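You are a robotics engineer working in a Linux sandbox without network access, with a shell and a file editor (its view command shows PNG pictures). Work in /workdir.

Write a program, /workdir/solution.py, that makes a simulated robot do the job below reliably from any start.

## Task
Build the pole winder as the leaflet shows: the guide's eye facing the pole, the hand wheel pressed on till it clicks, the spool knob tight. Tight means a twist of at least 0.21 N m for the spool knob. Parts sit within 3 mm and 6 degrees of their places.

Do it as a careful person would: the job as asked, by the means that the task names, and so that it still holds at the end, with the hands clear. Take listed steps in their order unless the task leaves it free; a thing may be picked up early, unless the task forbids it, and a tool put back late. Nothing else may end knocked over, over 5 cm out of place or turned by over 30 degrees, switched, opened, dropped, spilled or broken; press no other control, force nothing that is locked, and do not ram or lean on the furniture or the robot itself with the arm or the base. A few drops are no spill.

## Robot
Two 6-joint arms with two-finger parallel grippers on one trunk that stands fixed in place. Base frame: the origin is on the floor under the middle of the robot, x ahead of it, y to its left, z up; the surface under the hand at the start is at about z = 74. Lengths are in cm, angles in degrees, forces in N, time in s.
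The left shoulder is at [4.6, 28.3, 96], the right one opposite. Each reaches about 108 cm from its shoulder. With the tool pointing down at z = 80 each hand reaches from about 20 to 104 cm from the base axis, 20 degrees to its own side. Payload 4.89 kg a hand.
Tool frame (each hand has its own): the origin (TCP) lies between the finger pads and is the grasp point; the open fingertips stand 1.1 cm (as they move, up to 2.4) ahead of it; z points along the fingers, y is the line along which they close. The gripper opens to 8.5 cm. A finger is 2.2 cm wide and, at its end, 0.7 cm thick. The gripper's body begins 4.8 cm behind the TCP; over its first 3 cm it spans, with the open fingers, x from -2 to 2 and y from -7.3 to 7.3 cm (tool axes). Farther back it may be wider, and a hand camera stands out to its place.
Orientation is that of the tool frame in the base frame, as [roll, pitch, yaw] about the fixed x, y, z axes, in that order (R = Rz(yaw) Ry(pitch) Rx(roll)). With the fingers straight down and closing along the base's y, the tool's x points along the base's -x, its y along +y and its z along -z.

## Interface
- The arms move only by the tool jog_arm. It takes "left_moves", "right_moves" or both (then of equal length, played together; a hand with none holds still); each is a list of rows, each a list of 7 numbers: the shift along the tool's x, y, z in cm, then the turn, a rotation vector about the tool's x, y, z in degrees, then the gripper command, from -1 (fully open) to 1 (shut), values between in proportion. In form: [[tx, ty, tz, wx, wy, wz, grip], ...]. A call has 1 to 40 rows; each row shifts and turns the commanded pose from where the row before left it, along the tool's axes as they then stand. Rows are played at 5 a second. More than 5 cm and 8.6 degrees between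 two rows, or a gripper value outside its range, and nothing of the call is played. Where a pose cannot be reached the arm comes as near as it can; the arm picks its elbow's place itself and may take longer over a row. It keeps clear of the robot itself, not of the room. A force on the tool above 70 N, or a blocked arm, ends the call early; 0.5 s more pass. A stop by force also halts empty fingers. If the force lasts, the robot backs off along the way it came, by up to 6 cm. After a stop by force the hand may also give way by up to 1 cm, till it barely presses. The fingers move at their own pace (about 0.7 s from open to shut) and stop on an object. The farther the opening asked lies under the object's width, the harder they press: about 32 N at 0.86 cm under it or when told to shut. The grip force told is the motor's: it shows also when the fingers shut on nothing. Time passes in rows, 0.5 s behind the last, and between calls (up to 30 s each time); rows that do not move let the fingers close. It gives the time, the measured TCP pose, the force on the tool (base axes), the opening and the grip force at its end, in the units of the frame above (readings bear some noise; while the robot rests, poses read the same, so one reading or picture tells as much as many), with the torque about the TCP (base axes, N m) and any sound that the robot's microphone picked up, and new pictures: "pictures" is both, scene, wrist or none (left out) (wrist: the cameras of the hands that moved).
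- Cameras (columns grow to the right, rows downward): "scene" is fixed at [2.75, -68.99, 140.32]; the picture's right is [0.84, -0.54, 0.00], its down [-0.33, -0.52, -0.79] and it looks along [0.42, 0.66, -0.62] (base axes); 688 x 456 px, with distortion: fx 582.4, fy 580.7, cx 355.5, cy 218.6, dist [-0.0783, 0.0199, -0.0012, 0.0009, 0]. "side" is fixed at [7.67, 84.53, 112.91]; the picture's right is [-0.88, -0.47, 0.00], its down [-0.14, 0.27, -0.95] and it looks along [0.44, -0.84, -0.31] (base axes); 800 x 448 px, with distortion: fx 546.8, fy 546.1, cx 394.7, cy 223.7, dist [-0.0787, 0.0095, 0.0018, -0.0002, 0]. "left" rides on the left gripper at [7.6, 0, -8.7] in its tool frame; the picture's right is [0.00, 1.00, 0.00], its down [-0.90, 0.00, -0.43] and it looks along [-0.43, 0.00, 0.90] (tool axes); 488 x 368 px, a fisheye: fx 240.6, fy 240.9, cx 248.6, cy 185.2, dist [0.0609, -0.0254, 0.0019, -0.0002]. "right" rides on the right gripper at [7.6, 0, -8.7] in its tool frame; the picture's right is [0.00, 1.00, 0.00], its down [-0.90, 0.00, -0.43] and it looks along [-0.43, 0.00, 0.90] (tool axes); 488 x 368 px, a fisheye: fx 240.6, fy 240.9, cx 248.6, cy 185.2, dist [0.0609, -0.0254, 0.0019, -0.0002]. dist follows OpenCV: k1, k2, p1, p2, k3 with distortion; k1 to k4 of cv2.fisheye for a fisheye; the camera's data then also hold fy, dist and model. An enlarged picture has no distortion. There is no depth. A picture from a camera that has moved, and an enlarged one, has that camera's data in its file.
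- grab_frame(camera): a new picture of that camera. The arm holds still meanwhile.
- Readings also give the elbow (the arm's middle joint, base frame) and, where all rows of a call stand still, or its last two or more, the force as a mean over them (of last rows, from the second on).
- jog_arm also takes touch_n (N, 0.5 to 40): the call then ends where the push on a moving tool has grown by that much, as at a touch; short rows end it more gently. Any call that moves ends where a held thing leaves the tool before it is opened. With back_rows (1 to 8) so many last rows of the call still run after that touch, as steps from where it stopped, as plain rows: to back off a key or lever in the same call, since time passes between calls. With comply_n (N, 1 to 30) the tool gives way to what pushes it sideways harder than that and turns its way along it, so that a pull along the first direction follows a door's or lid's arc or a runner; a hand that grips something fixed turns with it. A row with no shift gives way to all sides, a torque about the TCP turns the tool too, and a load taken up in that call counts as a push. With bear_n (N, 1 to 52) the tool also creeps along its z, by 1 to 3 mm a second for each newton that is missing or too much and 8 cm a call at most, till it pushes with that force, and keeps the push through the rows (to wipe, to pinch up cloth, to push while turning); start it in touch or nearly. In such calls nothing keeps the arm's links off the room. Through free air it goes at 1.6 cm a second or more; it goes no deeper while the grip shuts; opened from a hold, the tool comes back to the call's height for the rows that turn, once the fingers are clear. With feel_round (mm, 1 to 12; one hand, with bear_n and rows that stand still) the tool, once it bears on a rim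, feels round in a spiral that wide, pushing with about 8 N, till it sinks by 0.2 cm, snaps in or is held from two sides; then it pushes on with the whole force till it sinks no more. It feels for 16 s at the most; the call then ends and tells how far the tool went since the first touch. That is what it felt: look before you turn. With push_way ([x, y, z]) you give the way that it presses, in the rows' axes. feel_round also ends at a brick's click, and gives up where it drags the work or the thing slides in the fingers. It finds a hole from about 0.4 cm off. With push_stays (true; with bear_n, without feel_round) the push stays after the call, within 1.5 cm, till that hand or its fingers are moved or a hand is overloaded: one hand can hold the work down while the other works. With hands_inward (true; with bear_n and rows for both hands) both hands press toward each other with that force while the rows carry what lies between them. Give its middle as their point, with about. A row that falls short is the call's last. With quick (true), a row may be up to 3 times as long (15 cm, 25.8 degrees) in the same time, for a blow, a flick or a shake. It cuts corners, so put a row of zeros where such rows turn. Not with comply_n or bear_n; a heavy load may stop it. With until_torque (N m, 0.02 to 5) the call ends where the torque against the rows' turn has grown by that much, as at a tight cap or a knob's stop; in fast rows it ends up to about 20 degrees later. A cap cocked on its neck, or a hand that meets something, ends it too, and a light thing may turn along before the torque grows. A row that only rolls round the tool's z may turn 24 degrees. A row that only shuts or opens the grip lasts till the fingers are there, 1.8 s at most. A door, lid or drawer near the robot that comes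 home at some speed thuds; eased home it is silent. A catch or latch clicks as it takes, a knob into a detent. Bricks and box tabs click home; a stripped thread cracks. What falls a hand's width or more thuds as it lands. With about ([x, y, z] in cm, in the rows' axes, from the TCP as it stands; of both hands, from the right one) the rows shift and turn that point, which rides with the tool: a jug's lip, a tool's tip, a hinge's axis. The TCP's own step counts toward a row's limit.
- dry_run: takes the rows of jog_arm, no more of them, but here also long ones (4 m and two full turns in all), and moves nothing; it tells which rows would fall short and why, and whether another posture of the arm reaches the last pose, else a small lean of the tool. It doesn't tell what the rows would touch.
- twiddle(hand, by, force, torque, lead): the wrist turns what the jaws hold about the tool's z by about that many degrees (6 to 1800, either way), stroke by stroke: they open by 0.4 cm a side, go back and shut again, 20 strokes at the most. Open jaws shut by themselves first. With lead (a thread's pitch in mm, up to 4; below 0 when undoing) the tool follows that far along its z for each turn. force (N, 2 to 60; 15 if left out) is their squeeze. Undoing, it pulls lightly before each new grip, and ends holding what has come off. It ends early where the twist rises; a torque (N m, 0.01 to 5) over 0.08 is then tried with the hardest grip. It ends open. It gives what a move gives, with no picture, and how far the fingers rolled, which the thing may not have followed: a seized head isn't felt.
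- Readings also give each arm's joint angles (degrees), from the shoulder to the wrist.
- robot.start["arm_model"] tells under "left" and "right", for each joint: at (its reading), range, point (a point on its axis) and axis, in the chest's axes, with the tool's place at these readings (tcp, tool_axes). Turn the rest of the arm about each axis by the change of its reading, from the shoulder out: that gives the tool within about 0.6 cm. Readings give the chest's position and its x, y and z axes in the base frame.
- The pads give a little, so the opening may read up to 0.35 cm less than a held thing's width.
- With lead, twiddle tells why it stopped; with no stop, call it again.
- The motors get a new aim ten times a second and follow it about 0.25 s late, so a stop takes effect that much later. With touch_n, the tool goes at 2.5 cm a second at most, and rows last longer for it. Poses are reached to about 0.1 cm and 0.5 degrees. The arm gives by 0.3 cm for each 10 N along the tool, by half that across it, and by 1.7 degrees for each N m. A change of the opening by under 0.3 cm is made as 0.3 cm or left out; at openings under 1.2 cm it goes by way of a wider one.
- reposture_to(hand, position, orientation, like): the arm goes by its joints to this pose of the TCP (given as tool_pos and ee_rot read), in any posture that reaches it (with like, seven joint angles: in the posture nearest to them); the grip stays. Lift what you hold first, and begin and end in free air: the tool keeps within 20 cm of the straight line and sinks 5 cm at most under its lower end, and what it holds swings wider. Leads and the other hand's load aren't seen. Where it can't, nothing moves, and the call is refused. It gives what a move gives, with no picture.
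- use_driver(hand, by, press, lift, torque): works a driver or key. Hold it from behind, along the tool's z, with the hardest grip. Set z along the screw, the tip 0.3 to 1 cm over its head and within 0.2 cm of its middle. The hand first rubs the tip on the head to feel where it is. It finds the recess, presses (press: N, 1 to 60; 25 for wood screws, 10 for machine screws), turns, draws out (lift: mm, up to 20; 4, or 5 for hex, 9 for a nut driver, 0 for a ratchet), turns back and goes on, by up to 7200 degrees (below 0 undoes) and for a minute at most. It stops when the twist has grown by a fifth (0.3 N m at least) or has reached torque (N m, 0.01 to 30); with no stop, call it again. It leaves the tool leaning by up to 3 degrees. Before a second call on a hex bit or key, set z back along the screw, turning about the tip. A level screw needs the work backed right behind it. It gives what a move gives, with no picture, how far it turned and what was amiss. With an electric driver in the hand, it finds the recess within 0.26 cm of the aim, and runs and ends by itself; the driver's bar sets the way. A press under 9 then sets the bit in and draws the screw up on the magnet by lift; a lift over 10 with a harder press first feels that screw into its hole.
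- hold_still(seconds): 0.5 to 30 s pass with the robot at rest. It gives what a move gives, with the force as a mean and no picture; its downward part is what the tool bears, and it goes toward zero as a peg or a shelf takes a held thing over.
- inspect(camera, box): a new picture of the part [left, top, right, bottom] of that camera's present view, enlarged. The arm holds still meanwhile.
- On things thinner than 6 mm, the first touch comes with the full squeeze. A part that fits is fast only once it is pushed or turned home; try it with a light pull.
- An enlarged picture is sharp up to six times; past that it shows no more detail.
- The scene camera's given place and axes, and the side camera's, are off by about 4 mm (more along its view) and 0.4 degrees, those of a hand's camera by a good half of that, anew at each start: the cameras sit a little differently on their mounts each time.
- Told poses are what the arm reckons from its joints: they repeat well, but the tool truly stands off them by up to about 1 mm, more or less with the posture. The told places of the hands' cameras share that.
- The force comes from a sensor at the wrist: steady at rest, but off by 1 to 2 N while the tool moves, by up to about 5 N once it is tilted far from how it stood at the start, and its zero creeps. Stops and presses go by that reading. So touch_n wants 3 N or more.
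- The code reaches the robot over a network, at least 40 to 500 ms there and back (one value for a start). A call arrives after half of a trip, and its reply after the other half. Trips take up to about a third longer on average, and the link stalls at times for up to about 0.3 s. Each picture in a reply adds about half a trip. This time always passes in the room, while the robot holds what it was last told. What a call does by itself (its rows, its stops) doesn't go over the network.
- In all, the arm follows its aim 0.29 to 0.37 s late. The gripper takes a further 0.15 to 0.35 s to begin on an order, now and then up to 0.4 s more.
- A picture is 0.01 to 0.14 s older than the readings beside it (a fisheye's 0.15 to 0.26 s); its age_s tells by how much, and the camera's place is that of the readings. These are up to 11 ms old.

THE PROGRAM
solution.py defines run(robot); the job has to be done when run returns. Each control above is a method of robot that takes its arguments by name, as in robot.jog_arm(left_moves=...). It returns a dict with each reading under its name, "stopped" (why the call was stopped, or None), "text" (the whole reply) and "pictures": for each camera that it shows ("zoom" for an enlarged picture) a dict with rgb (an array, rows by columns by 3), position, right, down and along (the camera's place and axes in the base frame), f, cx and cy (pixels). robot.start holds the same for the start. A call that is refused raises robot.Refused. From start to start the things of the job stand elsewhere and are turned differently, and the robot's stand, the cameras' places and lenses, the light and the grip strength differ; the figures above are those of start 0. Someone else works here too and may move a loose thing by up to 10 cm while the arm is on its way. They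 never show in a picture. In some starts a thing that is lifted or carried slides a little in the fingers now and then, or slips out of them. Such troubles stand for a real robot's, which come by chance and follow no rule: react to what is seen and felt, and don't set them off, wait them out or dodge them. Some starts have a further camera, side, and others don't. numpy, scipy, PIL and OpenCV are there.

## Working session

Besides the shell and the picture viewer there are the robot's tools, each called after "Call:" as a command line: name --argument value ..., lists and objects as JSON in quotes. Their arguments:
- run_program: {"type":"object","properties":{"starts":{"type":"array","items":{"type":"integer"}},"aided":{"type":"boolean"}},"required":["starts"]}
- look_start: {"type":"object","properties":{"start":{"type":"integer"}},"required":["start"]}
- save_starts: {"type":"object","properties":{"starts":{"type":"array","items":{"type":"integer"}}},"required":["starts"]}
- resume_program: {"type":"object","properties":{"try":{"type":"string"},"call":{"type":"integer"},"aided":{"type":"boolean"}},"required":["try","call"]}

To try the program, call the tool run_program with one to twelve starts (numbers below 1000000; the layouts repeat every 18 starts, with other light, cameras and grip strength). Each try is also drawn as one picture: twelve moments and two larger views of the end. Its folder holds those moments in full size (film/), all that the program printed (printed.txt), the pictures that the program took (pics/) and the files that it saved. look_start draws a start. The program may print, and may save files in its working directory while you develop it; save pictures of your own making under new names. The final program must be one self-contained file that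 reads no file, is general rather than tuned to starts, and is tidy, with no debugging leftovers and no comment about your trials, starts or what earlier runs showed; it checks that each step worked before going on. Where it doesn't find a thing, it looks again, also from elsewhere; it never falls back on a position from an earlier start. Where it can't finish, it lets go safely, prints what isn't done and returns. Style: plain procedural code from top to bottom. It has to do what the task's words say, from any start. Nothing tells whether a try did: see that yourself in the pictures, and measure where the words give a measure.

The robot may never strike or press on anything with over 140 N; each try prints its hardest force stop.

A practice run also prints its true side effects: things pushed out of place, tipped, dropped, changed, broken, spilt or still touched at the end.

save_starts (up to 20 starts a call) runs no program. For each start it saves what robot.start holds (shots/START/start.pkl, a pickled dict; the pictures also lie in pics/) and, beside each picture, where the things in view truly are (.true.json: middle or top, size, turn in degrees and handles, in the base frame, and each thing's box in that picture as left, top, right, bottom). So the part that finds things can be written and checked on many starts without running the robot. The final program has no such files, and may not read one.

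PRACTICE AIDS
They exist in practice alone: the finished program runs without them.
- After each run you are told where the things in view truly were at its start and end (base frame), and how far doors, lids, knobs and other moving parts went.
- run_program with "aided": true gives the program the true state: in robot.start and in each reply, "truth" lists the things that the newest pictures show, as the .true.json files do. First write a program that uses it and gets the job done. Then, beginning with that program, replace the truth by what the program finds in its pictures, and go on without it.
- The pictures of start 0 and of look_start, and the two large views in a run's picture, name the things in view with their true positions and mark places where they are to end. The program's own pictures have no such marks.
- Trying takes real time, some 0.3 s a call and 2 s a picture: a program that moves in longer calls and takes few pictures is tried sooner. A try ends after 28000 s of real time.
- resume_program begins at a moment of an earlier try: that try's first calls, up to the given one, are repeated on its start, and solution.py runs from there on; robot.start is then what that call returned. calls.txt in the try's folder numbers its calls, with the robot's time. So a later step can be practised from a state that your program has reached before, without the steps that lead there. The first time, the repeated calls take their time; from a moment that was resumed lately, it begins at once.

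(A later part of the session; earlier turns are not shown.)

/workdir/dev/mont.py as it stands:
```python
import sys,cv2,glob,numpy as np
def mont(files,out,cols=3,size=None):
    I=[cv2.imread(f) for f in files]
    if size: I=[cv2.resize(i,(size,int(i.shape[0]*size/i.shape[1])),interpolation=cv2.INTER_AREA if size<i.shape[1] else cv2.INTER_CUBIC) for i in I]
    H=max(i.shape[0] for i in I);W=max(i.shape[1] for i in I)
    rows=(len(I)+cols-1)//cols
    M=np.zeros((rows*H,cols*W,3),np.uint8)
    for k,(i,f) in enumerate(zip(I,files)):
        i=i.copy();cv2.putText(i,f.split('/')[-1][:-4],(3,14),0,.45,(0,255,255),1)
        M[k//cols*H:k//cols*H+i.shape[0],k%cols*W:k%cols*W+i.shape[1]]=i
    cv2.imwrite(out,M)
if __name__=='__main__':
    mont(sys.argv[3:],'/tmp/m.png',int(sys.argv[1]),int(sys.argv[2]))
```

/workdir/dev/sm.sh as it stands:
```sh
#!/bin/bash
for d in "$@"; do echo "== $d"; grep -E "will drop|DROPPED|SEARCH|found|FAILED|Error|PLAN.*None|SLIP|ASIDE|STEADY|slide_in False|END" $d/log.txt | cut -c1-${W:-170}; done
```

```bash
cd /workdir; cat src/j_job.py; cat dev/hook.py; cat dev/build.py
```

```text
# ---------------------------------------------------------------- the job

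def place_of(name):
    """A part's place in the winder."""
    kind, number = kind_of(name), name[-1]
    if kind == "pole":
        first, second = (apply(inverse(things["base"]) @ things[f"bearing {k}"], SHAFT_SEAT * Z) for k in (1, 2))
        return dict(support="base", pose=pose((first + second) / 2, 90 * np.cross(Z, unit(second - first))), depth=3.0)
    support, at, mouth = {
        "upright": ("base", (UPRIGHT_AT if number == "2" else -UPRIGHT_AT, POLE_LINE, SOCKET_FLOOR), BASE_TOP),
        "pan": ("base", (0, POLE_LINE, BASE_TOP), 3.2),
        "bearing": (f"upright {number}", (0, 0, NOTCH), PRONG_TOP),
        "keeper": (f"upright {number}", (0, 0, PRONG_TOP), 10.78),
        "wheel": ("pole", (0, 0, COLLAR), SHAFT_END),
        "pad": ("base", (*POST_AT, BASE_TOP), POST_TOP),
        "spool": ("base", (*POST_AT, 3.55), POST_TOP),
        "knob": ("base", (*POST_AT, 9.04), POST_TOP),
        "guide": ("base", (*GUIDE_AT, SOCKET_FLOOR), BASE_TOP)}[kind]
    return dict(support=support, pose=pose(at), depth=mouth - at[2])


def find_again(name):
    """Looks for a part afresh: in its place, if it was last seen there, or else wherever it lies."""
    place = place_of(name)
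    near = last_seen.get(name, middle_of("base"))
    if np.linalg.norm((near - aim(place)[:3, 3])[:2]) < 4:
        pics = two_looks(aim(place)[:3, 3], max(shape_named(name)["size"].max() / 2, 6), 30)
        pics += look_over(middle_of("base"), 17, 36)
        if sight_placed(name, place, pics):
            return True
    if not search(name, near):
        return False
    find_knocked(name)
    return True


def plan_for(name, odd=False):
    """Parks both hands and plans the next carry of a part; None if there is no way."""
    for hand in HANDS:
        park(hand)
    place = place_of(name)
    goal, way = aim(place, LET_FALL.get(name, 0)), way_out(place)
    hands = HANDS if name != "wheel" else ["left" if np.cross(goal[:3, 3], way)[2] > 0 else "right"]
    return plan_carry(name, goal, way, place["depth"], hands, odd)


def plan_after_looking(name):
    """Looks again at a part that seems out of reach, and at what is in the way, and plans with every grip."""
    if "leaflet" not in things and apply(inverse(things["board"]), middle_of(name))[1] > 8:
        find_leaflet()
    last_seen[name] = middle_of(name)
    return plan_for(name, odd=True) or (plan_for(name, odd=True) if find_again(name) else None)


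def bring(name, good_match):
    """Takes a part and puts it into its place or, on the way there, onto a spare one; False if there is no way."""
    if name == "pole":
        tell_pole_ends()
    plan = plan_for(name) or plan_after_looking(name)
    if plan and take(name, plan, good_match):
        place = on_board_at(plan["spare"]) if "spare" in plan else place_of(name)
        put(plan["hand"], dict(place, pose=place["pose"] @ plan["put"]))
        if plan["hand"] in held:
            put_aside(plan["hand"])
    return plan is not None


def state_of(name):
    """Whether a part is "home", "part way" in, "loose" or, if it isn't noted, "unseen"."""
    if name not in things:
        return "unseen"
    place = place_of(name)
    things[name] = nearest_likeness(name, things[name], aim(place))
    out, beside, turn = offset(name, place)
    has_clicked = name == "wheel" and name in fastened
    if np.hypot(out, beside) < (0.8 if has_clicked else 0.3) and turn < 5 and (name != "knob" or name in fastened):
        return "home"
    return "part way" if -1 < out < place["depth"] and beside < 0.6 else "loose"


def fit_part(name):
    """Brings one part to its place in the winder, in several goes if need be; False if it can't."""
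    for go in range(8):
        if state_of(name) in ("unseen", "part way") and not find_again(name):
            return False
        if state_of(name) == "home":
            fitted.append(name)
            return True
        stuck = name in fastened or name == "wheel" and state_of(name) == "part way"
        if stuck or go == 7 or not bring(name, (SURE, CONVINCING)[go % 2]):
            return False


def build():
    for hand in HANDS:
        move(hand, [shifted(tool(hand), max(110 - tool(hand)[2, 3], 0) * Z)], 4.0)
    for name in PARTS if survey() else ():
        if not fit_part(name):
            break


def finish():
    """Sets down what a hand still holds, and takes both hands clear."""
    for hand in list(held):
        put_aside(hand)
    for hand in HANDS:
        if reading[hand + "_gripper_force"] > 1.5:
            let_go(hand, opening(hand))
        park(hand)


def run(robot):
    link["robot"] = robot
    reading.update(robot.start)
    for hand in HANDS:
        order[hand], mount[hand] = -1.0, np.eye(4)
    for stage in (build, finish):
        try:
            stage()
        except robot.Refused as refusal:
            print("The robot refused:", refusal)
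    missing = [name for name in PARTS if name not in fitted]
    print("Not done: " + ", ".join(missing) if missing else "The pole winder is built.")

# ================= dev hook
import pickle as _pk, time as _time, os as _os, traceback as _tb
np.set_printoptions(precision=2,suppress=True,linewidth=200)
_D=dict(n=0,truth={},first={},depth=0,img=0)
_LOG=open('log.txt','w')
def log(*a):
    print('%3d %5.0f'%(_D['n'],reading.get('time',0)),*a,file=_LOG,flush=True)
_call=call
def call(control,**k):
    r=_call(control,**k);_D['n']+=1
    if r.get('truth'):_D['truth']=r['truth']
    if _D.get('sl') and _D['sl'][0] in held:
        h,g,w=_D['sl'];f=load(h);_D['tr'].append('%.2f:%.0f/%.0f'%((in_hand(h)-g)[:3,3]@w,f@w,np.linalg.norm(f-(f@w)*w)))
    if control!='inspect':
        h='left' if 'left_moves' in k or k.get('hand')=='left' else 'right'
        opt={a:b for a,b in k.items() if not a.endswith('_moves') and a not in('push_way','hand')}
        F=np.array(r[h+'_wrist_force'])
        extra=[x for x in r if not x.startswith(('left_','right_','chest','hardest press','stops so','stopped in')) and 'joints allow' not in x and x not in('time','stopped','text','pictures','truth')]
        st=(r['stopped'] or '').split('; the commanded')[0].replace('the force on the tool changed by as much as was asked','touch').replace('stopped in row ','').replace(' (%s hand)'%h,'')
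        if (st and not(st.endswith('touch') and k.get('touch_n')==8)) or extra or np.linalg.norm(F)>22 or 'bear_n' in k or control!='jog_arm':
            log('   .',h[0],control if control!='jog_arm' else '',*opt.values(),'F',F.round(0),'w',r[h+'_width'],st,{x[-24:]:r[x] for x in extra} or '')
    return r
def draw(tag,pics,items):
    for j,p in enumerate(pics):
        im=np.ascontiguousarray(p['rgb'][...,::-1]).copy()
        for (sh,T,oth),col in zip(items,[(0,255,0),(255,0,255),(0,255,255)]):
            pts,_=seen_edges(sh,T,p,oth)
            if len(pts):
                for u in project(p,apply(T,pts)):cv2.circle(im,(int(u[0]*8),int(u[1]*8)),7,col,-1,cv2.LINE_AA,3)
        _os.makedirs('dbg',exist_ok=True);cv2.imwrite('dbg/%03d_%s_%d.jpg'%(_D['n'],tag.replace(' ',''),j),im,[1,90])
def d6(A,B):
    D=inverse(A)@B;return np.r_[D[:3,3],turn_of(D)]
def lean(pics):return [{k:v for k,v in p.items() if k not in('slopes','soft','edges')} for p in pics]
def keep(tag,*x):
    _os.makedirs('dbg',exist_ok=True);_pk.dump((dict(things=dict(things),fitted=list(fitted),held={h:dict(v) for h,v in held.items()},mount=dict(mount),level=dict(level),order=dict(order),last_seen=dict(last_seen),fastened=list(fastened),reading={k:v for k,v in reading.items() if k not in('pictures','truth')}),*x),open('dbg/%03d_%s.pkl'%(_D['n'],tag.replace(' ','')),'wb'))
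_picture=picture
def picture(hand,points):
    p=_picture(hand,points);_D['last']=p;return p
_candidates=candidates
def candidates(name,pics,middle,radius,fallen=False,guesses=()):
    t=_time.process_time();c=_candidates(name,pics,middle,radius,fallen,guesses)
    if c:
        m=apply(c[0][1],shape_named(name)['middle']);rival=[q for q,T in c if np.linalg.norm(apply(T,shape_named(name)['middle'])-m)>2]
        log('cand',name,'q %.2f/%.2f'%(c[0][0],rival[0] if rival else 0),m.round(1),'r',radius,'tilt %.0f'%angle(c[0][1][:3,2],Z),'fallen' if fallen else '','%.0fs'%(_time.process_time()-t))
    else:log('cand',name,'nothing')
    if not c or c[0][0]<CONVINCING or fallen:
        _D['img']+=1
        if _D['img']<16:keep('cand'+name,lean(pics),middle,radius,fallen)
    return c
_calibrate=calibrate
def calibrate(pics):
    q=_calibrate(pics);log('calibrate %.2f'%q,len(pics),level['board'].round(2),*[d6(np.eye(4),mount[h]) for h in HANDS]);return q
_last_look=last_look
def last_look(hand,name):
    was=things[name];q=_last_look(hand,name);p=[_D['last']];sh=shape_named(name)
    log('  last_look q %.2f'%q,d6(was,things[name]));draw('look'+name,p,[(sh,things[name],others_than(name))]);return q
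_best_fit=best_fit
def best_fit(*a):
    T,q=_best_fit(*a);_D['q']=q;return T,q
_refit=refit
def refit(name,pics,spread,screens=(),starts=()):
    was=things[name];sh=shape_named(name);o=others_than(name)+list(screens)
    if not screens:keep('refit'+name,lean(pics))
    ok=_refit(name,pics,spread,screens,starts);d=d6(was,things[name])
    if not screens or _D['q']<.55 or abs(d[:3]).max()>.15 or abs(d[3:]).max()>.8:log('  refit',name,'' if ok else 'NO','q %.2f'%_D['q'],d)
    if not screens:draw('placed'+name,pics,[(sh,things[name],o)])
    return ok
_sight_held=sight_held
def sight_held(hand,pics,*a):
    was=held[hand]['seat'];name=held[hand]['name'];sh=shape_named(name)
    if not a:keep('sight'+name,hand,lean(pics))
    _sight_held(hand,pics,*a);D=held[hand]['seat']@inverse(was);support=place_of(name)['support']
    if a and held[hand]['seat'] is was:return
    log('  SLIP' if a else '  sight','q %.2f'%quality(sh,in_hand(hand),pics,others_than()),len(pics),'slip',np.r_[D[[0,1,2],3],turn_of(D)[1]],'w',opening(hand))
    draw('sight'+name,pics,[(sh,in_hand(hand),others_than()),(shape_named(support),things[support],others_than(support)+[(sh['solids'],in_hand(hand))])])
_slide_in=slide_in
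def slide_in(hand,goal,way,*a,**k):
    _D['sl']=(hand,goal,way);_D['tr']=[];ok=_slide_in(hand,goal,way,*a,**k);_D['sl']=None
    if len(_D['tr'])>3 or not ok:log('   trace',*_D['tr'][1:])
    log('  slide_in',ok,d6(goal,in_hand(hand)) if hand in held else '');return ok
_plan_carry=plan_carry
def plan_carry(name,*a,**k):
    t=_time.process_time();p=_plan_carry(name,*a,**k)
    if not p:keep("noplan"+name)
    log('PLAN',name,p and (p['hand'],'w',float(p['width']),'cost %.1f'%p['cost'],'tilt %.0f'%angle((things[name]@p['take']@p['grip'])[:3,2],-Z),'SPARE' if 'spare' in p else ''),'%.0fs'%(_time.process_time()-t));return p
_travel=travel
def travel(hand,goal):
    n=_D['n'];ok=_travel(hand,goal)
    if not ok:log('  travel failed' if n!=_D['n'] else '  no route',hand,goal[:3,3].round(0))
    return ok
_holds=holds
def holds(hand,width):
    ok=_holds(hand,width)
    if not ok:log('   NOT holding',opening(hand),reading[hand+'_gripper_force'])
    return ok
_close_on=close_on
def close_on(hand,grasp,width,*a,**k):
    ok=_close_on(hand,grasp,width,*a,**k)
    if not ok or not fitted:log('  close_on',ok,'w',opening(hand),reading[hand+'_gripper_force'])
    return ok
_tpe=tell_pole_ends
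def tell_pole_ends():
    was=things['pole'];global quality;_q=quality;qs=[]
    def quality(*a,**k):qs.append(_q(*a,**k));return qs[-1]
    _tpe();quality=_q;log('  pole ends',np.array(qs),'FLIPPED' if was[:3,2]@things['pole'][:3,2]<0 else '')
_search=search
def search(name,near):
    log('SEARCH',name,near.round(1));ok=_search(name,near)
    k=kind_of(name);tr=[(t['centre'],t['tilt']) for t in _D['truth'] if k in t['name']] if isinstance(_D['truth'],list) else ''
    log('  found' if ok else '  NOT found',middle_of(name).round(1) if ok else '','z axis',things[name][:3,2].round(2) if ok else '','true',*tr);return ok
_put_aside=put_aside
def put_aside(hand):
    log('PUT ASIDE');keep('aside',hand);return _put_aside(hand)
_steady=steady
def steady(hand,name):
    ok=_steady(hand,name)
    if not ok:log('STEADY failed');keep('steady',hand)
    return ok
_take=take
def take(name,plan,good):
    ok=_take(name,plan,good);h=plan['hand']
    if 'rng' not in _D:
        _D['rng']=np.random.default_rng(int(abs(mount['left'][0,3])*1e7));_D['drop']=[n for n in PARTS if _D['rng'].random()<DROP];log('will drop',_D['drop']) if DROP else 0
    if ok and name in _D['drop']:
        _D['drop'].remove(name);r=_D['rng'];a=r.uniform(0,6.28);T=tool(h).copy();T[:3,:3]=pose(turn=r.uniform(5,25)*np.array([np.cos(a),np.sin(a),0]))[:3,:3]@T[:3,:3]
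        move(h,[T]);set_opening(h,held[h]['width']+1);set_opening(h,0);log('DROPPED',name);return not has_lost(h)
    return ok
_fit_part=fit_part
def fit_part(name):
    if name in fitted:return True
    keep('step'+name)
    if name==STOP_AT:return False
    ok=_fit_part(name);log('DONE' if ok else 'FAILED',name,np.round(offset(name,place_of(name)),2) if name in things else '');return ok
_run=run
def run(robot):
    global build
    try:
        if RESUME:
            st=_pk.loads(__import__('base64').b64decode(RESUME));_D['n']=st['n']
            things.update(st['things']);fitted.extend(st['fitted']);held.update(st['held']);mount.update(st['mount']);level.update(st['level']);order.update(st['order']);last_seen.update(st.get('last_seen',{}));fastened.extend(st.get('fastened',[]))
            link['robot']=robot;reading.update(st['reading']);call('hold_still',seconds=.5)
            robot.start.setdefault('pictures',{}).update(st['lens'])
            all(fit_part(n) for n in PARTS);finish()
        else:_run(robot)
        log('END',len(fitted))
    except Exception:
        log(_tb.format_exc());print(_tb.format_exc()[-600:])
import sys,glob,pickle,base64,re
# usage: build.py final | dev [stop_at] [state.pkl]
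src=''.join(open(f).read() for f in sorted(glob.glob('src/*.py')))
if sys.argv[1]=='final':open('solution.py','w').write(src);sys.exit()
stop=sys.argv[2] if len(sys.argv)>2 else '';res=''
if len(sys.argv)>3:
    st=pickle.load(open(sys.argv[3],'rb'))[0];st['n']=int(sys.argv[3].split('/')[-1][:3])
    st['lens']={h:dict(p,rgb=p['rgb']*0) for h,p in pickle.load(open('shots/0/start.pkl','rb'))['pictures'].items() if h in('left','right')}
    import numpy as np
    for p in st['lens'].values():p['rgb']=np.zeros((368,488,0),np.uint8)
    res=base64.b64encode(pickle.dumps(st)).decode();print('resume at call',st['n'])
open('solution.py','w').write(src+f'\nSTOP_AT={stop!r}\nRESUME={res!r}\nDROP={float(__import__("os").environ.get("DROP",0))}\n'+open('dev/hook.py').read())
```

```bash
cd /workdir; python dev/build.py dev; python -c "import ast;ast.parse(open('solution.py').read())"; tail -c 600 /tmp/d1.txt
```

```text
 pad L3.0/14,30 spo L0.4 kno L2.2 gui L0.5 41s
6: upr L1.3/15,15 upr R0.4 pan L1.3 bea L2.0/15,15 bea R0.9 pol L0.3 kee L5.1/30,30 kee R2.0 whe R3.6/45,45 steady 0.0 pad L1.8 spo L1.0/15,15 kno* L3.9/15,15 kno L1.9 gui L0.3 87s
7: upr L2.4/15,15 upr R0.3 pan L1.3 bea* R2.3 bea L1.4 bea R1.0 pol L0.3 kee* R4.1 kee L2.4/15,15 kee R2.4/15,15 whe R3.7/45,45 steady 0.0 pad L3.0/15,15 spo L1.5/15,15 kno L2.3 gui L0.8 51s
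8: upr L0.8/15,15 upr R0.5 pan L1.3 bea L3.1/15,15 bea R1.0 pol L0.3 kee L7.9/45,45 kee R2.0 whe R3.6/45,45 steady 0.0 pad L1.2 spo L0.7/15,15 kno* L4.0/15,15 kno L1.9 gui L0.3 79s
```

Call:
run_program --starts '[152,153,154,155,156,157,158,159,160]'

```text
start 152: the program ran to its end; ended at 1288 s after 382 calls; force stops 0; side effects: none; picture: runs/026_start152/film.png
truly, at the start (base frame, cm): winder base middle [42.5, 12.4, 79.8], turned -89.0 degrees; drip pan middle [56.5, 9.2, 75.9], turned -89.0 degrees; upright middle [54.6, -6.6, 80.3], turned 174.0 degrees; bearing middle [45.3, -8.7, 76.0], turned 94.0 degrees; keeper middle [37.6, -10.4, 75.6], turned -78.0 degrees; upright middle [53.5, -26.9, 80.3], turned 15.0 degrees; bearing middle [44.3, -28.9, 76.0], turned 32.0 degrees; keeper middle [44.9, -22.2, 75.6], turned 127.0 degrees; wrapped pole middle [55.3, 38.9, 77.9], turned 1.0 degrees; felt brake pad middle [30.7, 8.2, 75.4], turned -13.0 degrees; twine spool middle [40.0, 49.8, 77.6], turned 21.0 degrees; twine guide middle [43.1, 34.9, 79.3], turned -89.0 degrees; hand wheel middle [35.7, -26.8, 76.3], turned 88.0 degrees; spool knob middle [30.5, 50.7, 75.7], turned 99.0 degrees; winder leaflet middle [78.9, 9.2, 87.3], turned -84.0 degrees; winder board middle [45.0, 12.5, 74.4], turned -89.0 degrees
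truly, at the end (base frame, cm): winder base middle [42.5, 12.5, 79.8], turned -89.0 degrees; drip pan middle [46.1, 12.5, 78.5], turned -89.0 degrees; upright middle [46.0, 24.1, 81.1], turned 91.0 degrees; bearing middle [46.0, 24.1, 84.4], turned 91.0 degrees; keeper middle [46.0, 24.1, 86.2], turned 91.0 degrees; upright middle [46.3, 1.0, 81.1], turned -89.0 degrees; bearing middle [46.4, 1.0, 84.4], turned 91.0 degrees; keeper middle [46.3, 1.1, 86.2], turned 91.0 degrees; wrapped pole middle [46.3, 11.9, 84.8], turned 1.0 degrees; felt brake pad middle [37.8, 17.9, 78.0], turned -74.0 degrees; twine spool middle [37.8, 18.0, 81.2], turned 8.0 degrees; twine guide middle [38.0, 6.9, 80.1], turned -89.0 degrees; hand wheel middle [46.5, -2.4, 84.8], turned -179.0 degrees; spool knob middle [37.8, 17.9, 84.8], turned 51.0 degrees; pole rest middle [55.0, 39.7, 75.7], turned -89.0 degrees
The pole winder is built.

start 153: the program ran to its end; ended at 1442 s after 389 calls; force stops 0; side effects: none; picture: runs/026_start153/film.png
truly, at the start (base frame, cm): winder base middle [42.5, 1.0, 79.8], turned -90.0 degrees; drip pan middle [56.5, -2.5, 75.9], turned -90.0 degrees; upright middle [54.1, -16.3, 80.3], turned -155.0 degrees; bearing middle [51.9, -22.7, 76.0], turned -106.0 degrees; keeper middle [36.5, -20.0, 75.6], turned -90.0 degrees; upright middle [47.4, -33.5, 80.3], turned -147.0 degrees; bearing middle [35.5, -24.7, 76.0], turned 172.0 degrees; keeper middle [40.7, -28.2, 75.6], turned 6.0 degrees; wrapped pole middle [55.8, 27.3, 77.9], turned 0.0 degrees; felt brake pad middle [29.6, 18.0, 75.3], turned 166.0 degrees; twine spool middle [35.7, 34.3, 77.6], turned -173.0 degrees; twine guide middle [43.5, 23.5, 79.3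], turned -90.0 degrees; hand wheel middle [39.7, -36.1, 76.3], turned -5.0 degrees; spool knob middle [29.1, 37.1, 75.2], turned -20.0 degrees; winder leaflet middle [77.8, -4.2, 87.3], turned -94.0 degrees; winder board middle [45.0, 1.0, 74.4], turned -90.0 degrees
truly, at the end (base frame, cm): winder base middle [42.5, 1.0, 79.8], turned -90.0 degrees; drip pan middle [46.1, 1.0, 78.5], turned -90.0 degrees; upright middle [46.1, -10.5, 81.1], turned 90.0 degrees; bearing middle [46.2, -10.6, 84.4], turned -90.0 degrees; keeper middle [46.1, 12.5, 86.2], turned 90.0 degrees; upright middle [46.1, 12.5, 81.1], turned 90.0 degrees; bearing middle [46.1, 12.5, 84.4], turned 90.0 degrees; keeper middle [46.1, -10.5, 86.2], turned -90.0 degrees; wrapped pole middle [46.1, 0.3, 84.8], turned 0.0 degrees; felt brake pad middle [37.9, 6.4, 78.0], turned 60.0 degrees; twine spool middle [37.9, 6.4, 81.2], turned -172.0 degrees; twine guide middle [37.9, -4.6, 80.1], turned -90.0 degrees; hand wheel middle [46.2, -14.0, 84.8], turned 0.0 degrees; spool knob middle [37.9, 6.5, 84.8], turned -10.0 degrees; pole rest middle [55.5, 28.0, 75.7], turned -90.0 degrees
The pole winder is built.

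start 154: the program ran to its end; ended at 1206 s after 354 calls; force stops 0; side effects: none; picture: runs/026_start154/film.png
truly, at the start (base frame, cm): winder base middle [52.8, -2.8, 79.8], turned -92.0 degrees; drip pan middle [66.7, -6.7, 75.9], turned -92.0 degrees; upright middle [65.5, -20.5, 80.3], turned 73.0 degrees; bearing middle [58.9, -22.6, 76.0], turned -73.0 degrees; keeper middle [46.8, -26.1, 75.6], turned -110.0 degrees; upright middle [53.2, -43.1, 80.3], turned -167.0 degrees; bearing middle [55.7, -34.7, 76.0], turned 92.0 degrees; keeper middle [55.0, -29.5, 75.6], turned -116.0 degrees; wrapped pole middle [66.9, 23.1, 77.9], turned -2.0 degrees; felt brake pad middle [57.1, 36.4, 75.4], turned 26.0 degrees; twine spool middle [45.3, 37.9, 77.6], turned 74.0 degrees; twine guide middle [54.5, 19.7, 79.3], turned -92.0 degrees; hand wheel middle [64.1, -30.8, 76.3], turned -110.0 degrees; spool knob middle [42.2, 26.9, 75.7], turned 16.0 degrees; pole rest middle [66.6, 23.8, 75.7], turned -92.0 degrees; winder board middle [55.3, -2.8, 74.4], turned -92.0 degrees
truly, at the end (base frame, cm): winder base middle [52.8, -2.7, 79.8], turned -92.0 degrees; drip pan middle [56.4, -2.8, 78.5], turned -92.0 degrees; upright middle [56.1, -14.3, 81.1], turned 88.0 degrees; bearing middle [56.2, -14.4, 84.4], turned -92.0 degrees; keeper middle [56.1, -14.3, 86.2], turned -92.0 degrees; upright middle [56.7, 8.7, 81.1], turned -91.0 degrees; bearing middle [56.8, 8.8, 84.4], turned -91.0 degrees; keeper middle [56.7, 8.7, 86.2], turned 88.0 degrees; wrapped pole middle [56.5, -3.4, 84.8], turned -1.0 degrees; felt brake pad middle [48.4, 3.0, 78.0], turned 83.0 degrees; twine spool middle [48.4, 2.9, 81.2], turned 117.0 degrees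; twine guide middle [48.1, -8.0, 80.1], turned 88.0 degrees; hand wheel middle [56.1, -17.7, 84.8], turned 179.0 degrees; spool knob middle [48.4, 2.9, 84.8], turned 59.0 degrees
The pole winder is built.

start 155: the program ran to its end; ended at 1153 s after 357 calls; force stops 0; side effects: none; picture: runs/026_start155/film.png
truly, at the start (base frame, cm): winder base middle [47.9, 17.1, 79.8], turned -91.0 degrees; drip pan middle [61.9, 13.5, 75.9], turned -91.0 degrees; upright middle [60.8, -3.9, 80.3], turned -4.0 degrees; bearing middle [41.3, -1.8, 76.0], turned 94.0 degrees; keeper middle [47.1, -5.4, 75.6], turned -12.0 degrees; upright middle [59.6, -21.8, 80.3], turned 81.0 degrees; bearing middle [55.4, -13.2, 76.0], turned 14.0 degrees; keeper middle [49.6, -14.1, 75.6], turned -38.0 degrees; wrapped pole middle [61.6, 43.2, 77.9], turned -1.0 degrees; felt brake pad middle [36.4, 42.5, 75.4], turned 135.0 degrees; twine spool middle [53.9, 54.6, 77.6], turned -105.0 degrees; twine guide middle [49.2, 39.6, 79.3], turned -91.0 degrees; hand wheel middle [42.6, -22.6, 76.3], turned -147.0 degrees; spool knob middle [42.4, 56.8, 75.7], turned -154.0 degrees; pole rest middle [61.3, 44.0, 75.7], turned -91.0 degrees; winder board middle [50.4, 17.1, 74.4], turned -91.0 degrees
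truly, at the end (base frame, cm): winder base middle [47.9, 17.3, 79.8], turned -91.0 degrees; drip pan middle [51.5, 17.1, 78.5], turned -91.0 degrees; upright middle [51.4, 5.7, 81.1], turned -91.0 degrees; bearing middle [51.3, 5.7, 84.4], turned 89.0 degrees; keeper middle [51.8, 28.7, 86.2], turned 89.0 degrees; upright middle [51.7, 28.7, 81.1], turned 89.0 degrees; bearing middle [51.7, 28.7, 84.4], turned 89.0 degrees; keeper middle [51.4, 5.7, 86.2], turned -91.0 degrees; wrapped pole middle [51.4, 16.6, 84.8], turned -1.0 degrees; felt brake pad middle [43.4, 22.8, 78.0], turned -1.0 degrees; twine spool middle [43.5, 22.8, 81.2], turned -46.0 degrees; twine guide middle [43.2, 11.8, 80.1], turned -91.0 degrees; hand wheel middle [51.2, 2.2, 84.8], turned -1.0 degrees; spool knob middle [43.4, 22.8, 84.8], turned -103.0 degrees; pole rest middle [61.3, 44.0, 75.7], turned -91.0 degrees
The pole winder is built.

start 156: the program ran to its end; ended at 986 s after 309 calls; force stops 0; side effects: none; picture: runs/026_start156/film.png
truly, at the start (base frame, cm): winder base middle [49.3, 9.0, 79.8], turned -95.0 degrees; drip pan middle [66.5, 2.5, 75.9], turned -90.0 degrees; upright middle [67.1, -13.3, 80.3], turned 144.0 degrees; bearing middle [55.3, -11.8, 76.0], turned 76.0 degrees; keeper middle [45.9, -16.6, 75.6], turned 151.0 degrees; upright middle [67.7, -33.1, 80.3], turned -54.0 degrees; bearing middle [57.7, -32.2, 76.0], turned 11.0 degrees; keeper middle [56.4, -21.2, 75.6], turned -110.0 degrees; wrapped pole middle [65.8, 32.3, 77.9], turned 0.0 degrees; felt brake pad middle [44.0, 45.1, 75.4], turned -36.0 degrees; twine spool middle [42.0, 34.1, 77.6], turned -164.0 degrees; twine guide middle [53.5, 28.5, 79.3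], turned -90.0 degrees; hand wheel middle [50.9, -35.0, 76.3], turned -113.0 degrees; spool knob middle [55.8, 45.2, 75.7], turned -158.0 degrees; winder leaflet middle [85.0, 16.5, 87.3], turned -99.0 degrees; pole rest middle [65.5, 33.0, 75.7], turned -90.0 degrees
truly, at the end (base frame, cm): winder base middle [49.3, 9.0, 79.8], turned -95.0 degrees; drip pan middle [52.9, 8.7, 78.5], turned -95.0 degrees; upright middle [54.0, 20.2, 81.1], turned 84.0 degrees; bearing middle [51.9, -2.8, 84.4], turned 84.0 degrees; keeper middle [54.0, 20.3, 86.3], turned 84.0 degrees; upright middle [51.8, -2.8, 81.1], turned -96.0 degrees; bearing middle [54.1, 20.3, 84.4], turned -96.0 degrees; keeper middle [51.8, -2.8, 86.2], turned -95.0 degrees; wrapped pole middle [52.9, 8.1, 84.8], turned -6.0 degrees; felt brake pad middle [44.0, 45.1, 75.4], turned -36.0 degrees; twine spool middle [42.0, 34.1, 77.6], turned -164.0 degrees; twine guide middle [53.5, 28.5, 79.3], turned -90.0 degrees; hand wheel middle [51.5, -6.1, 84.8], turned -6.0 degrees; spool knob middle [55.8, 45.2, 75.7], turned -158.0 degrees
Not done: wheel, pad, spool, knob, guide

start 157: the program ran to its end; ended at 1269 s after 363 calls; force stops 0; side effects: none; picture: runs/026_start157/film.png
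truly, at the start (base frame, cm): winder base middle [52.0, 1.7, 79.8], turned -89.0 degrees; drip pan middle [67.0, -8.1, 75.9], turned 105.0 degrees; upright middle [61.5, -22.1, 80.3], turned -8.0 degrees; bearing middle [56.7, -19.3, 76.0], turned -89.0 degrees; keeper middle [46.2, -19.4, 75.6], turned -89.0 degrees; upright middle [61.4, -32.1, 80.3], turned 137.0 degrees; bearing middle [61.6, -38.5, 76.0], turned -113.0 degrees; keeper middle [49.0, -29.1, 75.6], turned -127.0 degrees; wrapped pole middle [65.1, 28.1, 77.9], turned 1.0 degrees; felt brake pad middle [39.0, 18.9, 75.3], turned -137.0 degrees; twine spool middle [55.1, 31.2, 77.6], turned 116.0 degrees; twine guide middle [52.8, 24.2, 79.3], turned -89.0 degrees; hand wheel middle [45.0, -37.7, 76.3], turned 164.0 degrees; spool knob middle [44.0, 39.7, 75.7], turned -14.0 degrees; winder board middle [54.5, 1.7, 74.4], turned -89.0 degrees; pole rest middle [64.7, 28.8, 75.7], turned -89.0 degrees
truly, at the end (base frame, cm): winder base middle [52.0, 1.8, 79.8], turned -90.0 degrees; drip pan middle [55.5, 1.8, 78.5], turned 91.0 degrees; upright middle [55.5, 13.3, 81.1], turned -89.0 degrees; bearing middle [55.5, 13.4, 84.4], turned 91.0 degrees; keeper middle [55.7, -9.6, 86.2], turned -89.0 degrees; upright middle [55.7, -9.7, 81.1], turned 91.0 degrees; bearing middle [55.7, -9.7, 84.4], turned -89.0 degrees; keeper middle [55.5, 13.4, 86.2], turned 90.0 degrees; wrapped pole middle [55.6, 1.2, 84.8], turned 1.0 degrees; felt brake pad middle [47.3, 7.3, 78.0], turned 90.0 degrees; twine spool middle [47.3, 7.3, 81.2], turned 176.0 degrees; twine guide middle [47.4, -3.7, 80.1], turned 90.0 degrees; hand wheel middle [55.7, -13.1, 84.8], turned -179.0 degrees; spool knob middle [47.3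, 7.3, 84.8], turned 33.0 degrees
The pole winder is built.

start 158: the program ran to its end; ended at 1449 s after 391 calls; force stops 0; side effects: none; picture: runs/026_start158/film.png
truly, at the start (base frame, cm): winder base middle [52.5, 11.0, 79.8], turned -90.0 degrees; drip pan middle [66.5, 7.5, 75.9], turned -90.0 degrees; upright middle [61.9, -10.8, 80.3], turned 60.0 degrees; bearing middle [53.3, -8.4, 76.0], turned 6.0 degrees; keeper middle [46.9, -12.7, 75.6], turned 56.0 degrees; upright middle [54.2, -25.1, 80.3], turned -149.0 degrees; bearing middle [60.4, -19.7, 76.0], turned -146.0 degrees; keeper middle [66.9, -23.8, 75.6], turned -27.0 degrees; wrapped pole middle [65.8, 37.3, 77.9], turned 0.0 degrees; felt brake pad middle [39.4, 18.2, 75.2], turned 120.0 degrees; twine spool middle [56.1, 42.7, 77.6], turned -94.0 degrees; twine guide middle [53.5, 33.5, 79.3], turned -90.0 degrees; hand wheel middle [47.1, -22.6, 76.3], turned 77.0 degrees; spool knob middle [53.7, 51.3, 75.7], turned -113.0 degrees; pole rest middle [65.5, 38.0, 75.7], turned -90.0 degrees; winder leaflet middle [84.0, 17.2, 87.3], turned -86.0 degrees
truly, at the end (base frame, cm): winder base middle [52.5, 11.0, 79.8], turned -90.0 degrees; drip pan middle [56.1, 11.1, 78.5], turned -90.0 degrees; upright middle [56.1, -0.5, 81.1], turned 89.0 degrees; bearing middle [56.1, -0.5, 84.4], turned -90.0 degrees; keeper middle [56.1, 22.6, 86.2], turned 90.0 degrees; upright middle [56.1, 22.6, 81.1], turned 90.0 degrees; bearing middle [56.1, 22.6, 84.4], turned -90.0 degrees; keeper middle [56.1, -0.5, 86.2], turned -92.0 degrees; wrapped pole middle [56.1, 10.4, 84.8], turned 0.0 degrees; felt brake pad middle [47.9, 16.5, 78.0], turned -90.0 degrees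; twine spool middle [47.8, 16.5, 81.2], turned -49.0 degrees; twine guide middle [47.8, 5.5, 80.1], turned -90.0 degrees; hand wheel middle [56.0, -3.9, 84.8], turned 180.0 degrees; spool knob middle [47.9, 16.5, 84.8], turned -65.0 degrees; pole rest middle [65.5, 38.0, 75.7], turned -90.0 degrees
The pole winder is built.

start 159: the program ran to its end; ended at 1462 s after 387 calls; force stops 0; side effects: none; picture: runs/026_start159/film.png
truly, at the start (base frame, cm): winder base middle [43.5, 10.6, 79.8], turned -67.0 degrees; drip pan middle [61.5, 7.5, 75.9], turned -90.0 degrees; upright middle [60.5, -12.0, 80.3], turned 0.0 degrees; bearing middle [55.6, -12.5, 76.0], turned 91.0 degrees; keeper middle [44.0, -11.6, 75.6], turned -177.0 degrees; upright middle [58.2, -29.5, 80.3], turned 128.0 degrees; bearing middle [49.5, -14.5, 76.0], turned -117.0 degrees; keeper middle [40.9, -23.4, 75.6], turned -114.0 degrees; wrapped pole middle [60.8, 37.3, 77.9], turned 0.0 degrees; felt brake pad middle [49.8, 48.0, 75.4], turned 107.0 degrees; twine spool middle [39.2, 50.0, 77.6], turned 153.0 degrees; twine guide middle [48.5, 33.5, 79.3], turned -90.0 degrees; hand wheel middle [49.4, -29.3, 76.3], turned -106.0 degrees; spool knob middle [42.9, 41.6, 75.7], turned -36.0 degrees; pole rest middle [60.5, 38.0, 75.7], turned -90.0 degrees; winder board middle [50.0, 11.0, 74.4], turned -90.0 degrees
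truly, at the end (base frame, cm): winder base middle [43.5, 10.6, 79.8], turned -67.0 degrees; drip pan middle [46.7, 12.1, 78.5], turned -66.0 degrees; upright middle [42.2, 22.6, 81.1], turned -67.0 degrees; bearing middle [42.2, 22.7, 84.4], turned 113.0 degrees; keeper middle [51.4, 1.4, 86.2], turned 113.0 degrees; upright middle [51.4, 1.4, 81.1], turned 113.0 degrees; bearing middle [51.4, 1.5, 84.4], turned 113.0 degrees; keeper middle [42.2, 22.6, 86.2], turned 113.0 degrees; wrapped pole middle [47.1, 11.5, 84.8], turned 23.0 degrees; felt brake pad middle [37.1, 13.8, 78.0], turned 39.0 degrees; twine spool middle [37.0, 13.7, 81.2], turned -36.0 degrees; twine guide middle [41.5, 3.6, 80.1], turned -67.0 degrees; hand wheel middle [52.8, -1.6, 84.8], turned 23.0 degrees; spool knob middle [37.1, 13.8, 84.8], turned 9.0 degrees; pole rest middle [60.5, 38.0, 75.7], turned -90.0 degrees
The pole winder is built.

start 160: the program ran to its end; ended at 1934 s after 549 calls; force stops 0; side effects: none; picture: runs/026_start160/film.png
truly, at the start (base frame, cm): winder base middle [38.2, 15.0, 79.8], turned 88.0 degrees; drip pan middle [51.4, 6.3, 75.9], turned -92.0 degrees; upright middle [38.1, -12.0, 80.3], turned -160.0 degrees; bearing middle [44.5, -9.0, 76.0], turned -24.0 degrees; keeper middle [30.9, -10.6, 75.6], turned -92.0 degrees; upright middle [49.2, -30.5, 80.3], turned -2.0 degrees; bearing middle [51.5, -15.9, 76.0], turned 73.0 degrees; keeper middle [35.6, -21.3, 75.6], turned 25.0 degrees; wrapped pole middle [51.6, 36.0, 77.9], turned -2.0 degrees; felt brake pad middle [25.1, 19.6, 75.3], turned -78.0 degrees; twine spool middle [37.5, 50.0, 77.6], turned 164.0 degrees; twine guide middle [39.2, 32.6, 79.3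], turned -92.0 degrees; hand wheel middle [32.1, -30.6, 76.3], turned -93.0 degrees; spool knob middle [24.7, 36.8, 75.2], turned 19.0 degrees; winder leaflet middle [71.2, 21.1, 87.3], turned -98.0 degrees; pole rest middle [51.3, 36.8, 75.7], turned -92.0 degrees
truly, at the end (base frame, cm): winder base middle [38.1, 14.9, 79.8], turned 88.0 degrees; drip pan middle [34.5, 15.0, 78.5], turned -92.0 degrees; upright middle [34.1, 3.6, 81.1], turned -92.0 degrees; bearing middle [34.9, 26.5, 84.4], turned -92.0 degrees; keeper middle [34.9, 26.5, 86.2], turned 88.0 degrees; upright middle [34.9, 26.6, 81.1], turned -92.0 degrees; bearing middle [34.1, 3.5, 84.4], turned 88.0 degrees; keeper middle [34.1, 3.6, 86.2], turned 88.0 degrees; wrapped pole middle [34.5, 15.7, 84.8], turned 178.0 degrees; felt brake pad middle [42.5, 9.3, 78.0], turned -137.0 degrees; twine spool middle [42.5, 9.2, 81.2], turned -175.0 degrees; twine guide middle [42.9, 20.3, 80.1], turned -92.0 degrees; hand wheel middle [34.9, 30.0, 84.8], turned 178.0 degrees; spool knob middle [42.5, 9.3, 84.8], turned -92.0 degrees; pole rest middle [51.3, 36.8, 75.7], turned -92.0 degrees
The pole winder is built.
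```

```bash
cd /workdir; dev/sm.sh runs/026_*; grep -n -A45 "DONE keeper 2" runs/026_start156/log.txt | cut -c1-190
```

```text
== runs/026_start152
 92   290   SLIP q 0.79 1 slip [ 3.34  0.06  3.12 -0.26] w 5.6
382  1288 END 13
== runs/026_start153
389  1442 END 13
== runs/026_start154
354  1206 END 13
== runs/026_start155
357  1153 END 13
== runs/026_start156
271   788 SEARCH wheel [51.6 -5.  84.8]
308   968   found [ 53.7 -29.3  73.6] z axis [ 0.03 -0.    1.  ] true
308   968 FAILED wheel [23.32 13.16 90.1 ]
309   986 END 8
== runs/026_start157
282   879   slide_in False [-0.03  0.16  4.16  0.1  -0.21 -0.06]
363  1269 END 13
== runs/026_start158
236   775 SEARCH wheel [ 48.1 -20.   75. ]
244   808   found [ 55.6 -15.   76.5] z axis [ 0.02 -0.01 -1.  ] true
391  1449 END 13
== runs/026_start159
214   731 SEARCH keeper 2 [ 44.1 -11.6  75.6]
222   756   found [ 38.2 -18.6  75.6] z axis [-0.01  0.    1.  ] true
331  1116 SEARCH knob [43.  41.6 75.8]
339  1140   found [43.  41.6 75.8] z axis [-0.01  0.03  1.  ] true
387  1461 END 13
== runs/026_start160
207   651   slide_in False [ 1.76 -0.29  0.04 -0.72  0.08 -0.03]
254   808 SEARCH keeper 2 [ 30.8 -10.6  75.6]
262   828   found [ 30.7 -17.3  75.7] z axis [-0.  0.  1.] true
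384  1205 SEARCH pad [42.6  9.4 74.9]
392  1224   found [40.3  7.  77.9] z axis [-0. -0.  1.] true
447  1424 SEARCH knob [26.7 41.  74.9]
455  1443   found [21.2 38.3 74.9] z axis [ 0.  0. -1.] true
549  1934 END 13
70:227   662 DONE keeper 2 [-0.08  0.02  0.26]
71-229   672 PLAN wheel ('right', 'w', 5.56, 'cost 3.6', 'tilt 45', '') 4s
72-231   681   last_look q 0.84 [-0.02  0.04  0.01 -0.   -0.   -0.17]
73-242   708   sight q 0.75 2 slip [-0.04  0.01 -0.11 -0.6 ] w 5.56
74-248   735   slide_in True [0.01 0.03 0.02 0.28 0.08 0.34]
75-253   743    . r  F [ -3. -20.   2.] w 5.56  {'heard': 'snap'}
76-262   756   refit pole  q 0.80 [-0.01  0.08  0.68 -0.01  0.01  0.  ]
77-262   756   refit wheel  q 0.73 [-0.04  0.04 -0.88 -0.07  0.29  0.  ]
78-271   788   refit wheel NO q 0.32 [0. 0. 0. 0. 0. 0.]
79-271   788 SEARCH wheel [51.6 -5.  84.8]
80-276   803 cand wheel q 0.33/0.33 [54.6  3.8 79.5] r 20 tilt 55 fallen 31s
81-281   848 cand wheel q 0.23/0.17 [53.3  3.  79.9] r 3 tilt 156 fallen 6s
82-285   863 cand wheel q 0.42/0.23 [56.5 13.7 79.9] r 3 tilt 86 fallen 12s
83-290   886 cand wheel q 0.32/0.26 [51.1 -5.9 80.2] r 3 tilt 89 fallen 6s
84-294   900 cand wheel q 0.19/0.18 [ 58.7 -19.3  75.6] r 3 tilt 41 fallen 11s
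85-303   927 cand wheel q 0.50/0.43 [ 53.6 -29.4  74.4] r 58 tilt 7 fallen 32s
86-308   968 cand wheel q 0.52/0.34 [ 53.7 -29.3  73.6] r 3 tilt 2 fallen 14s
87-308   968   found [ 53.7 -29.3  73.6] z axis [ 0.03 -0.    1.  ] true
88-308   968 FAILED wheel [23.32 13.16 90.1 ]
89-309   986 END 8
```

```bash
cd /workdir; cat /tmp/d1.txt | grep -oE "^[0-9]+:|[a-z]+\* [LR][0-9.]+|[a-z]+ NONE|Error.*" | tr '\n' ' '
```

```text
0: 1: 2: whe* R4.3 3: kno* L3.2 4: 5: 6: kno* L3.9 7: bea* R2.3 kee* R4.1 8: kno* L4.0 9: kno* L8.5 10: 11: 12: 13: 14: 15: 16: upr* R1.1 bea* R2.4 kee* R4.0 whe* R4.9 kno* L10.5 17: whe* R4.1 kno* L3.7 
```

```bash
cd /workdir; ls runs/026_start156/dbg | grep -E "^(2[3-7])"; grep -n -B3 -A12 "PLAN pole" runs/026_start156/log.txt | cut -c1-190; python dev/mont.py 3 488 runs/026_start156/dbg/262_placedpole_*.jpg runs/026_start156/dbg/262_placedwheel_*.jpg runs/026_start156/dbg/242_sightwheel*.jpg
```

```text
231_lookwheel_0.jpg
242_sightwheel.pkl
242_sightwheel_0.jpg
242_sightwheel_1.jpg
262_placedwheel_0.jpg
262_placedwheel_1.jpg
262_placedwheel_2.jpg
262_refitwheel.pkl
271_placedwheel_0.jpg
271_placedwheel_1.jpg
271_placedwheel_2.jpg
271_refitwheel.pkl
276_candwheel.pkl
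48-153   464   refit bearing 2  q 0.74 [ 0.04  0.04  0.08 -0.   -0.1   0.36]
49-153   464 DONE bearing 2 [0.08 0.06 0.38]
50-158   481   pole ends [0.11 0.49] FLIPPED
51:159   485 PLAN pole ('left', 'w', 5.0, 'cost 0.3', 'tilt 0', '') 5s
52-161   494   last_look q 0.70 [-0.01  0.05 -0.04  0.21 -0.64 -0.  ]
53-172   520   sight q 0.77 2 slip [ 0.03  0.05  0.03 -0.13] w 4.91
54-176   544    trace -0.09:4/1 -0.09:4/0 -0.04:-0/1
55-176   544   slide_in True [-0.04 -0.03  0.02 -0.21  0.17  0.16]
56-181   549   refit pole  q 0.78 [-0.11 -0.07  0.01 -0.34 -0.03 -0.01]
57-181   549 DONE pole [-0.11  0.07  0.34]
58-183   562 PLAN keeper 1 ('right', 'w', 5.6, 'cost 5.0', 'tilt 30', '') 2s
59-185   568   last_look q 0.76 [ 0.06  0.04 -0.    0.    0.01  0.  ]
60-196   593   sight q 0.90 2 slip [-0.06 -0.03  0.   -0.24] w 5.61
61-199   603   slide_in True [ 0.01  0.05  0.02 -0.16  0.26 -0.29]
62-204   607   refit keeper 1  q 0.84 [ 0.    0.03  0.1  -0.28 -0.35 -0.3 ]
63-204   607 DONE keeper 1 [0.1  0.03 0.54][ WARN:0@0.071] global loadsave.cpp:275 findDecoder imread_('runs/026_start156/dbg/262_placedpole_*.jpg'): can't open/read file: check file path/integrity
Traceback (most recent call last):
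  File "/workdir/dev/mont.py", line 13, in <module>
    mont(sys.argv[3:],'/tmp/m.png',int(sys.argv[1]),int(sys.argv[2]))
    ~~~~^^^^^^^^^^^^^^^^^^^^^^^^^^^^^^^^^^^^^^^^^^^^^^^^^^^^^^^^^^^^^
  File "/workdir/dev/mont.py", line 4, in mont
    if size: I=[cv2.resize(i,(size,int(i.shape[0]*size/i.shape[1])),interpolation=cv2.INTER_AREA if size<i.shape[1] else cv2.INTER_CUBIC) for i in I]
                                       ^^^^^^^
AttributeError: 'NoneType' object has no attribute 'shape'
```

View /tmp/m.png

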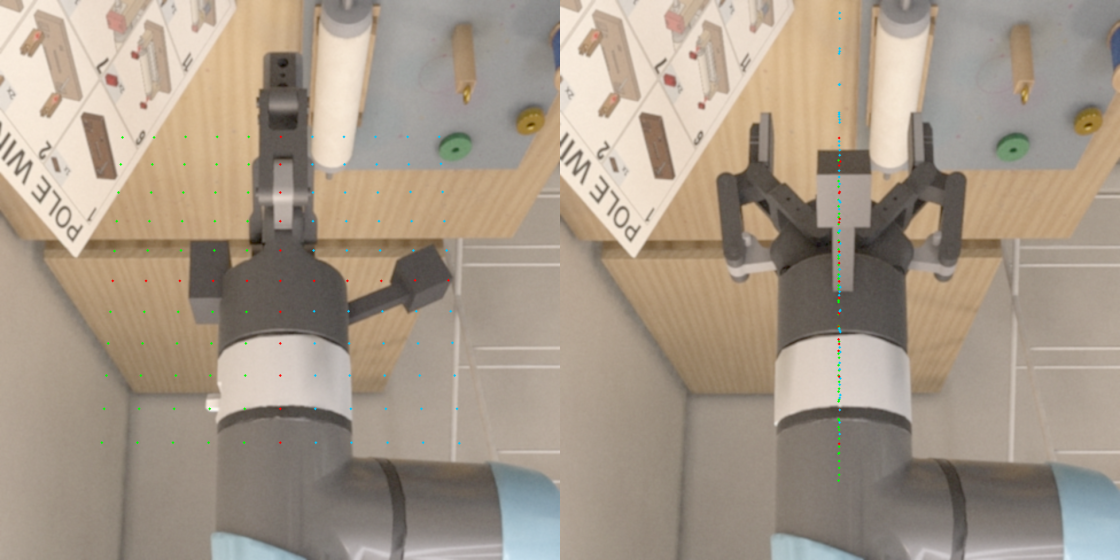

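```bash
cd /workdir; python dev/mont.py 3 488 runs/026_start156/dbg/262_placedwheel_*.jpg runs/026_start156/dbg/271_placedwheel_*.jpg
```

```text
(no output)
```

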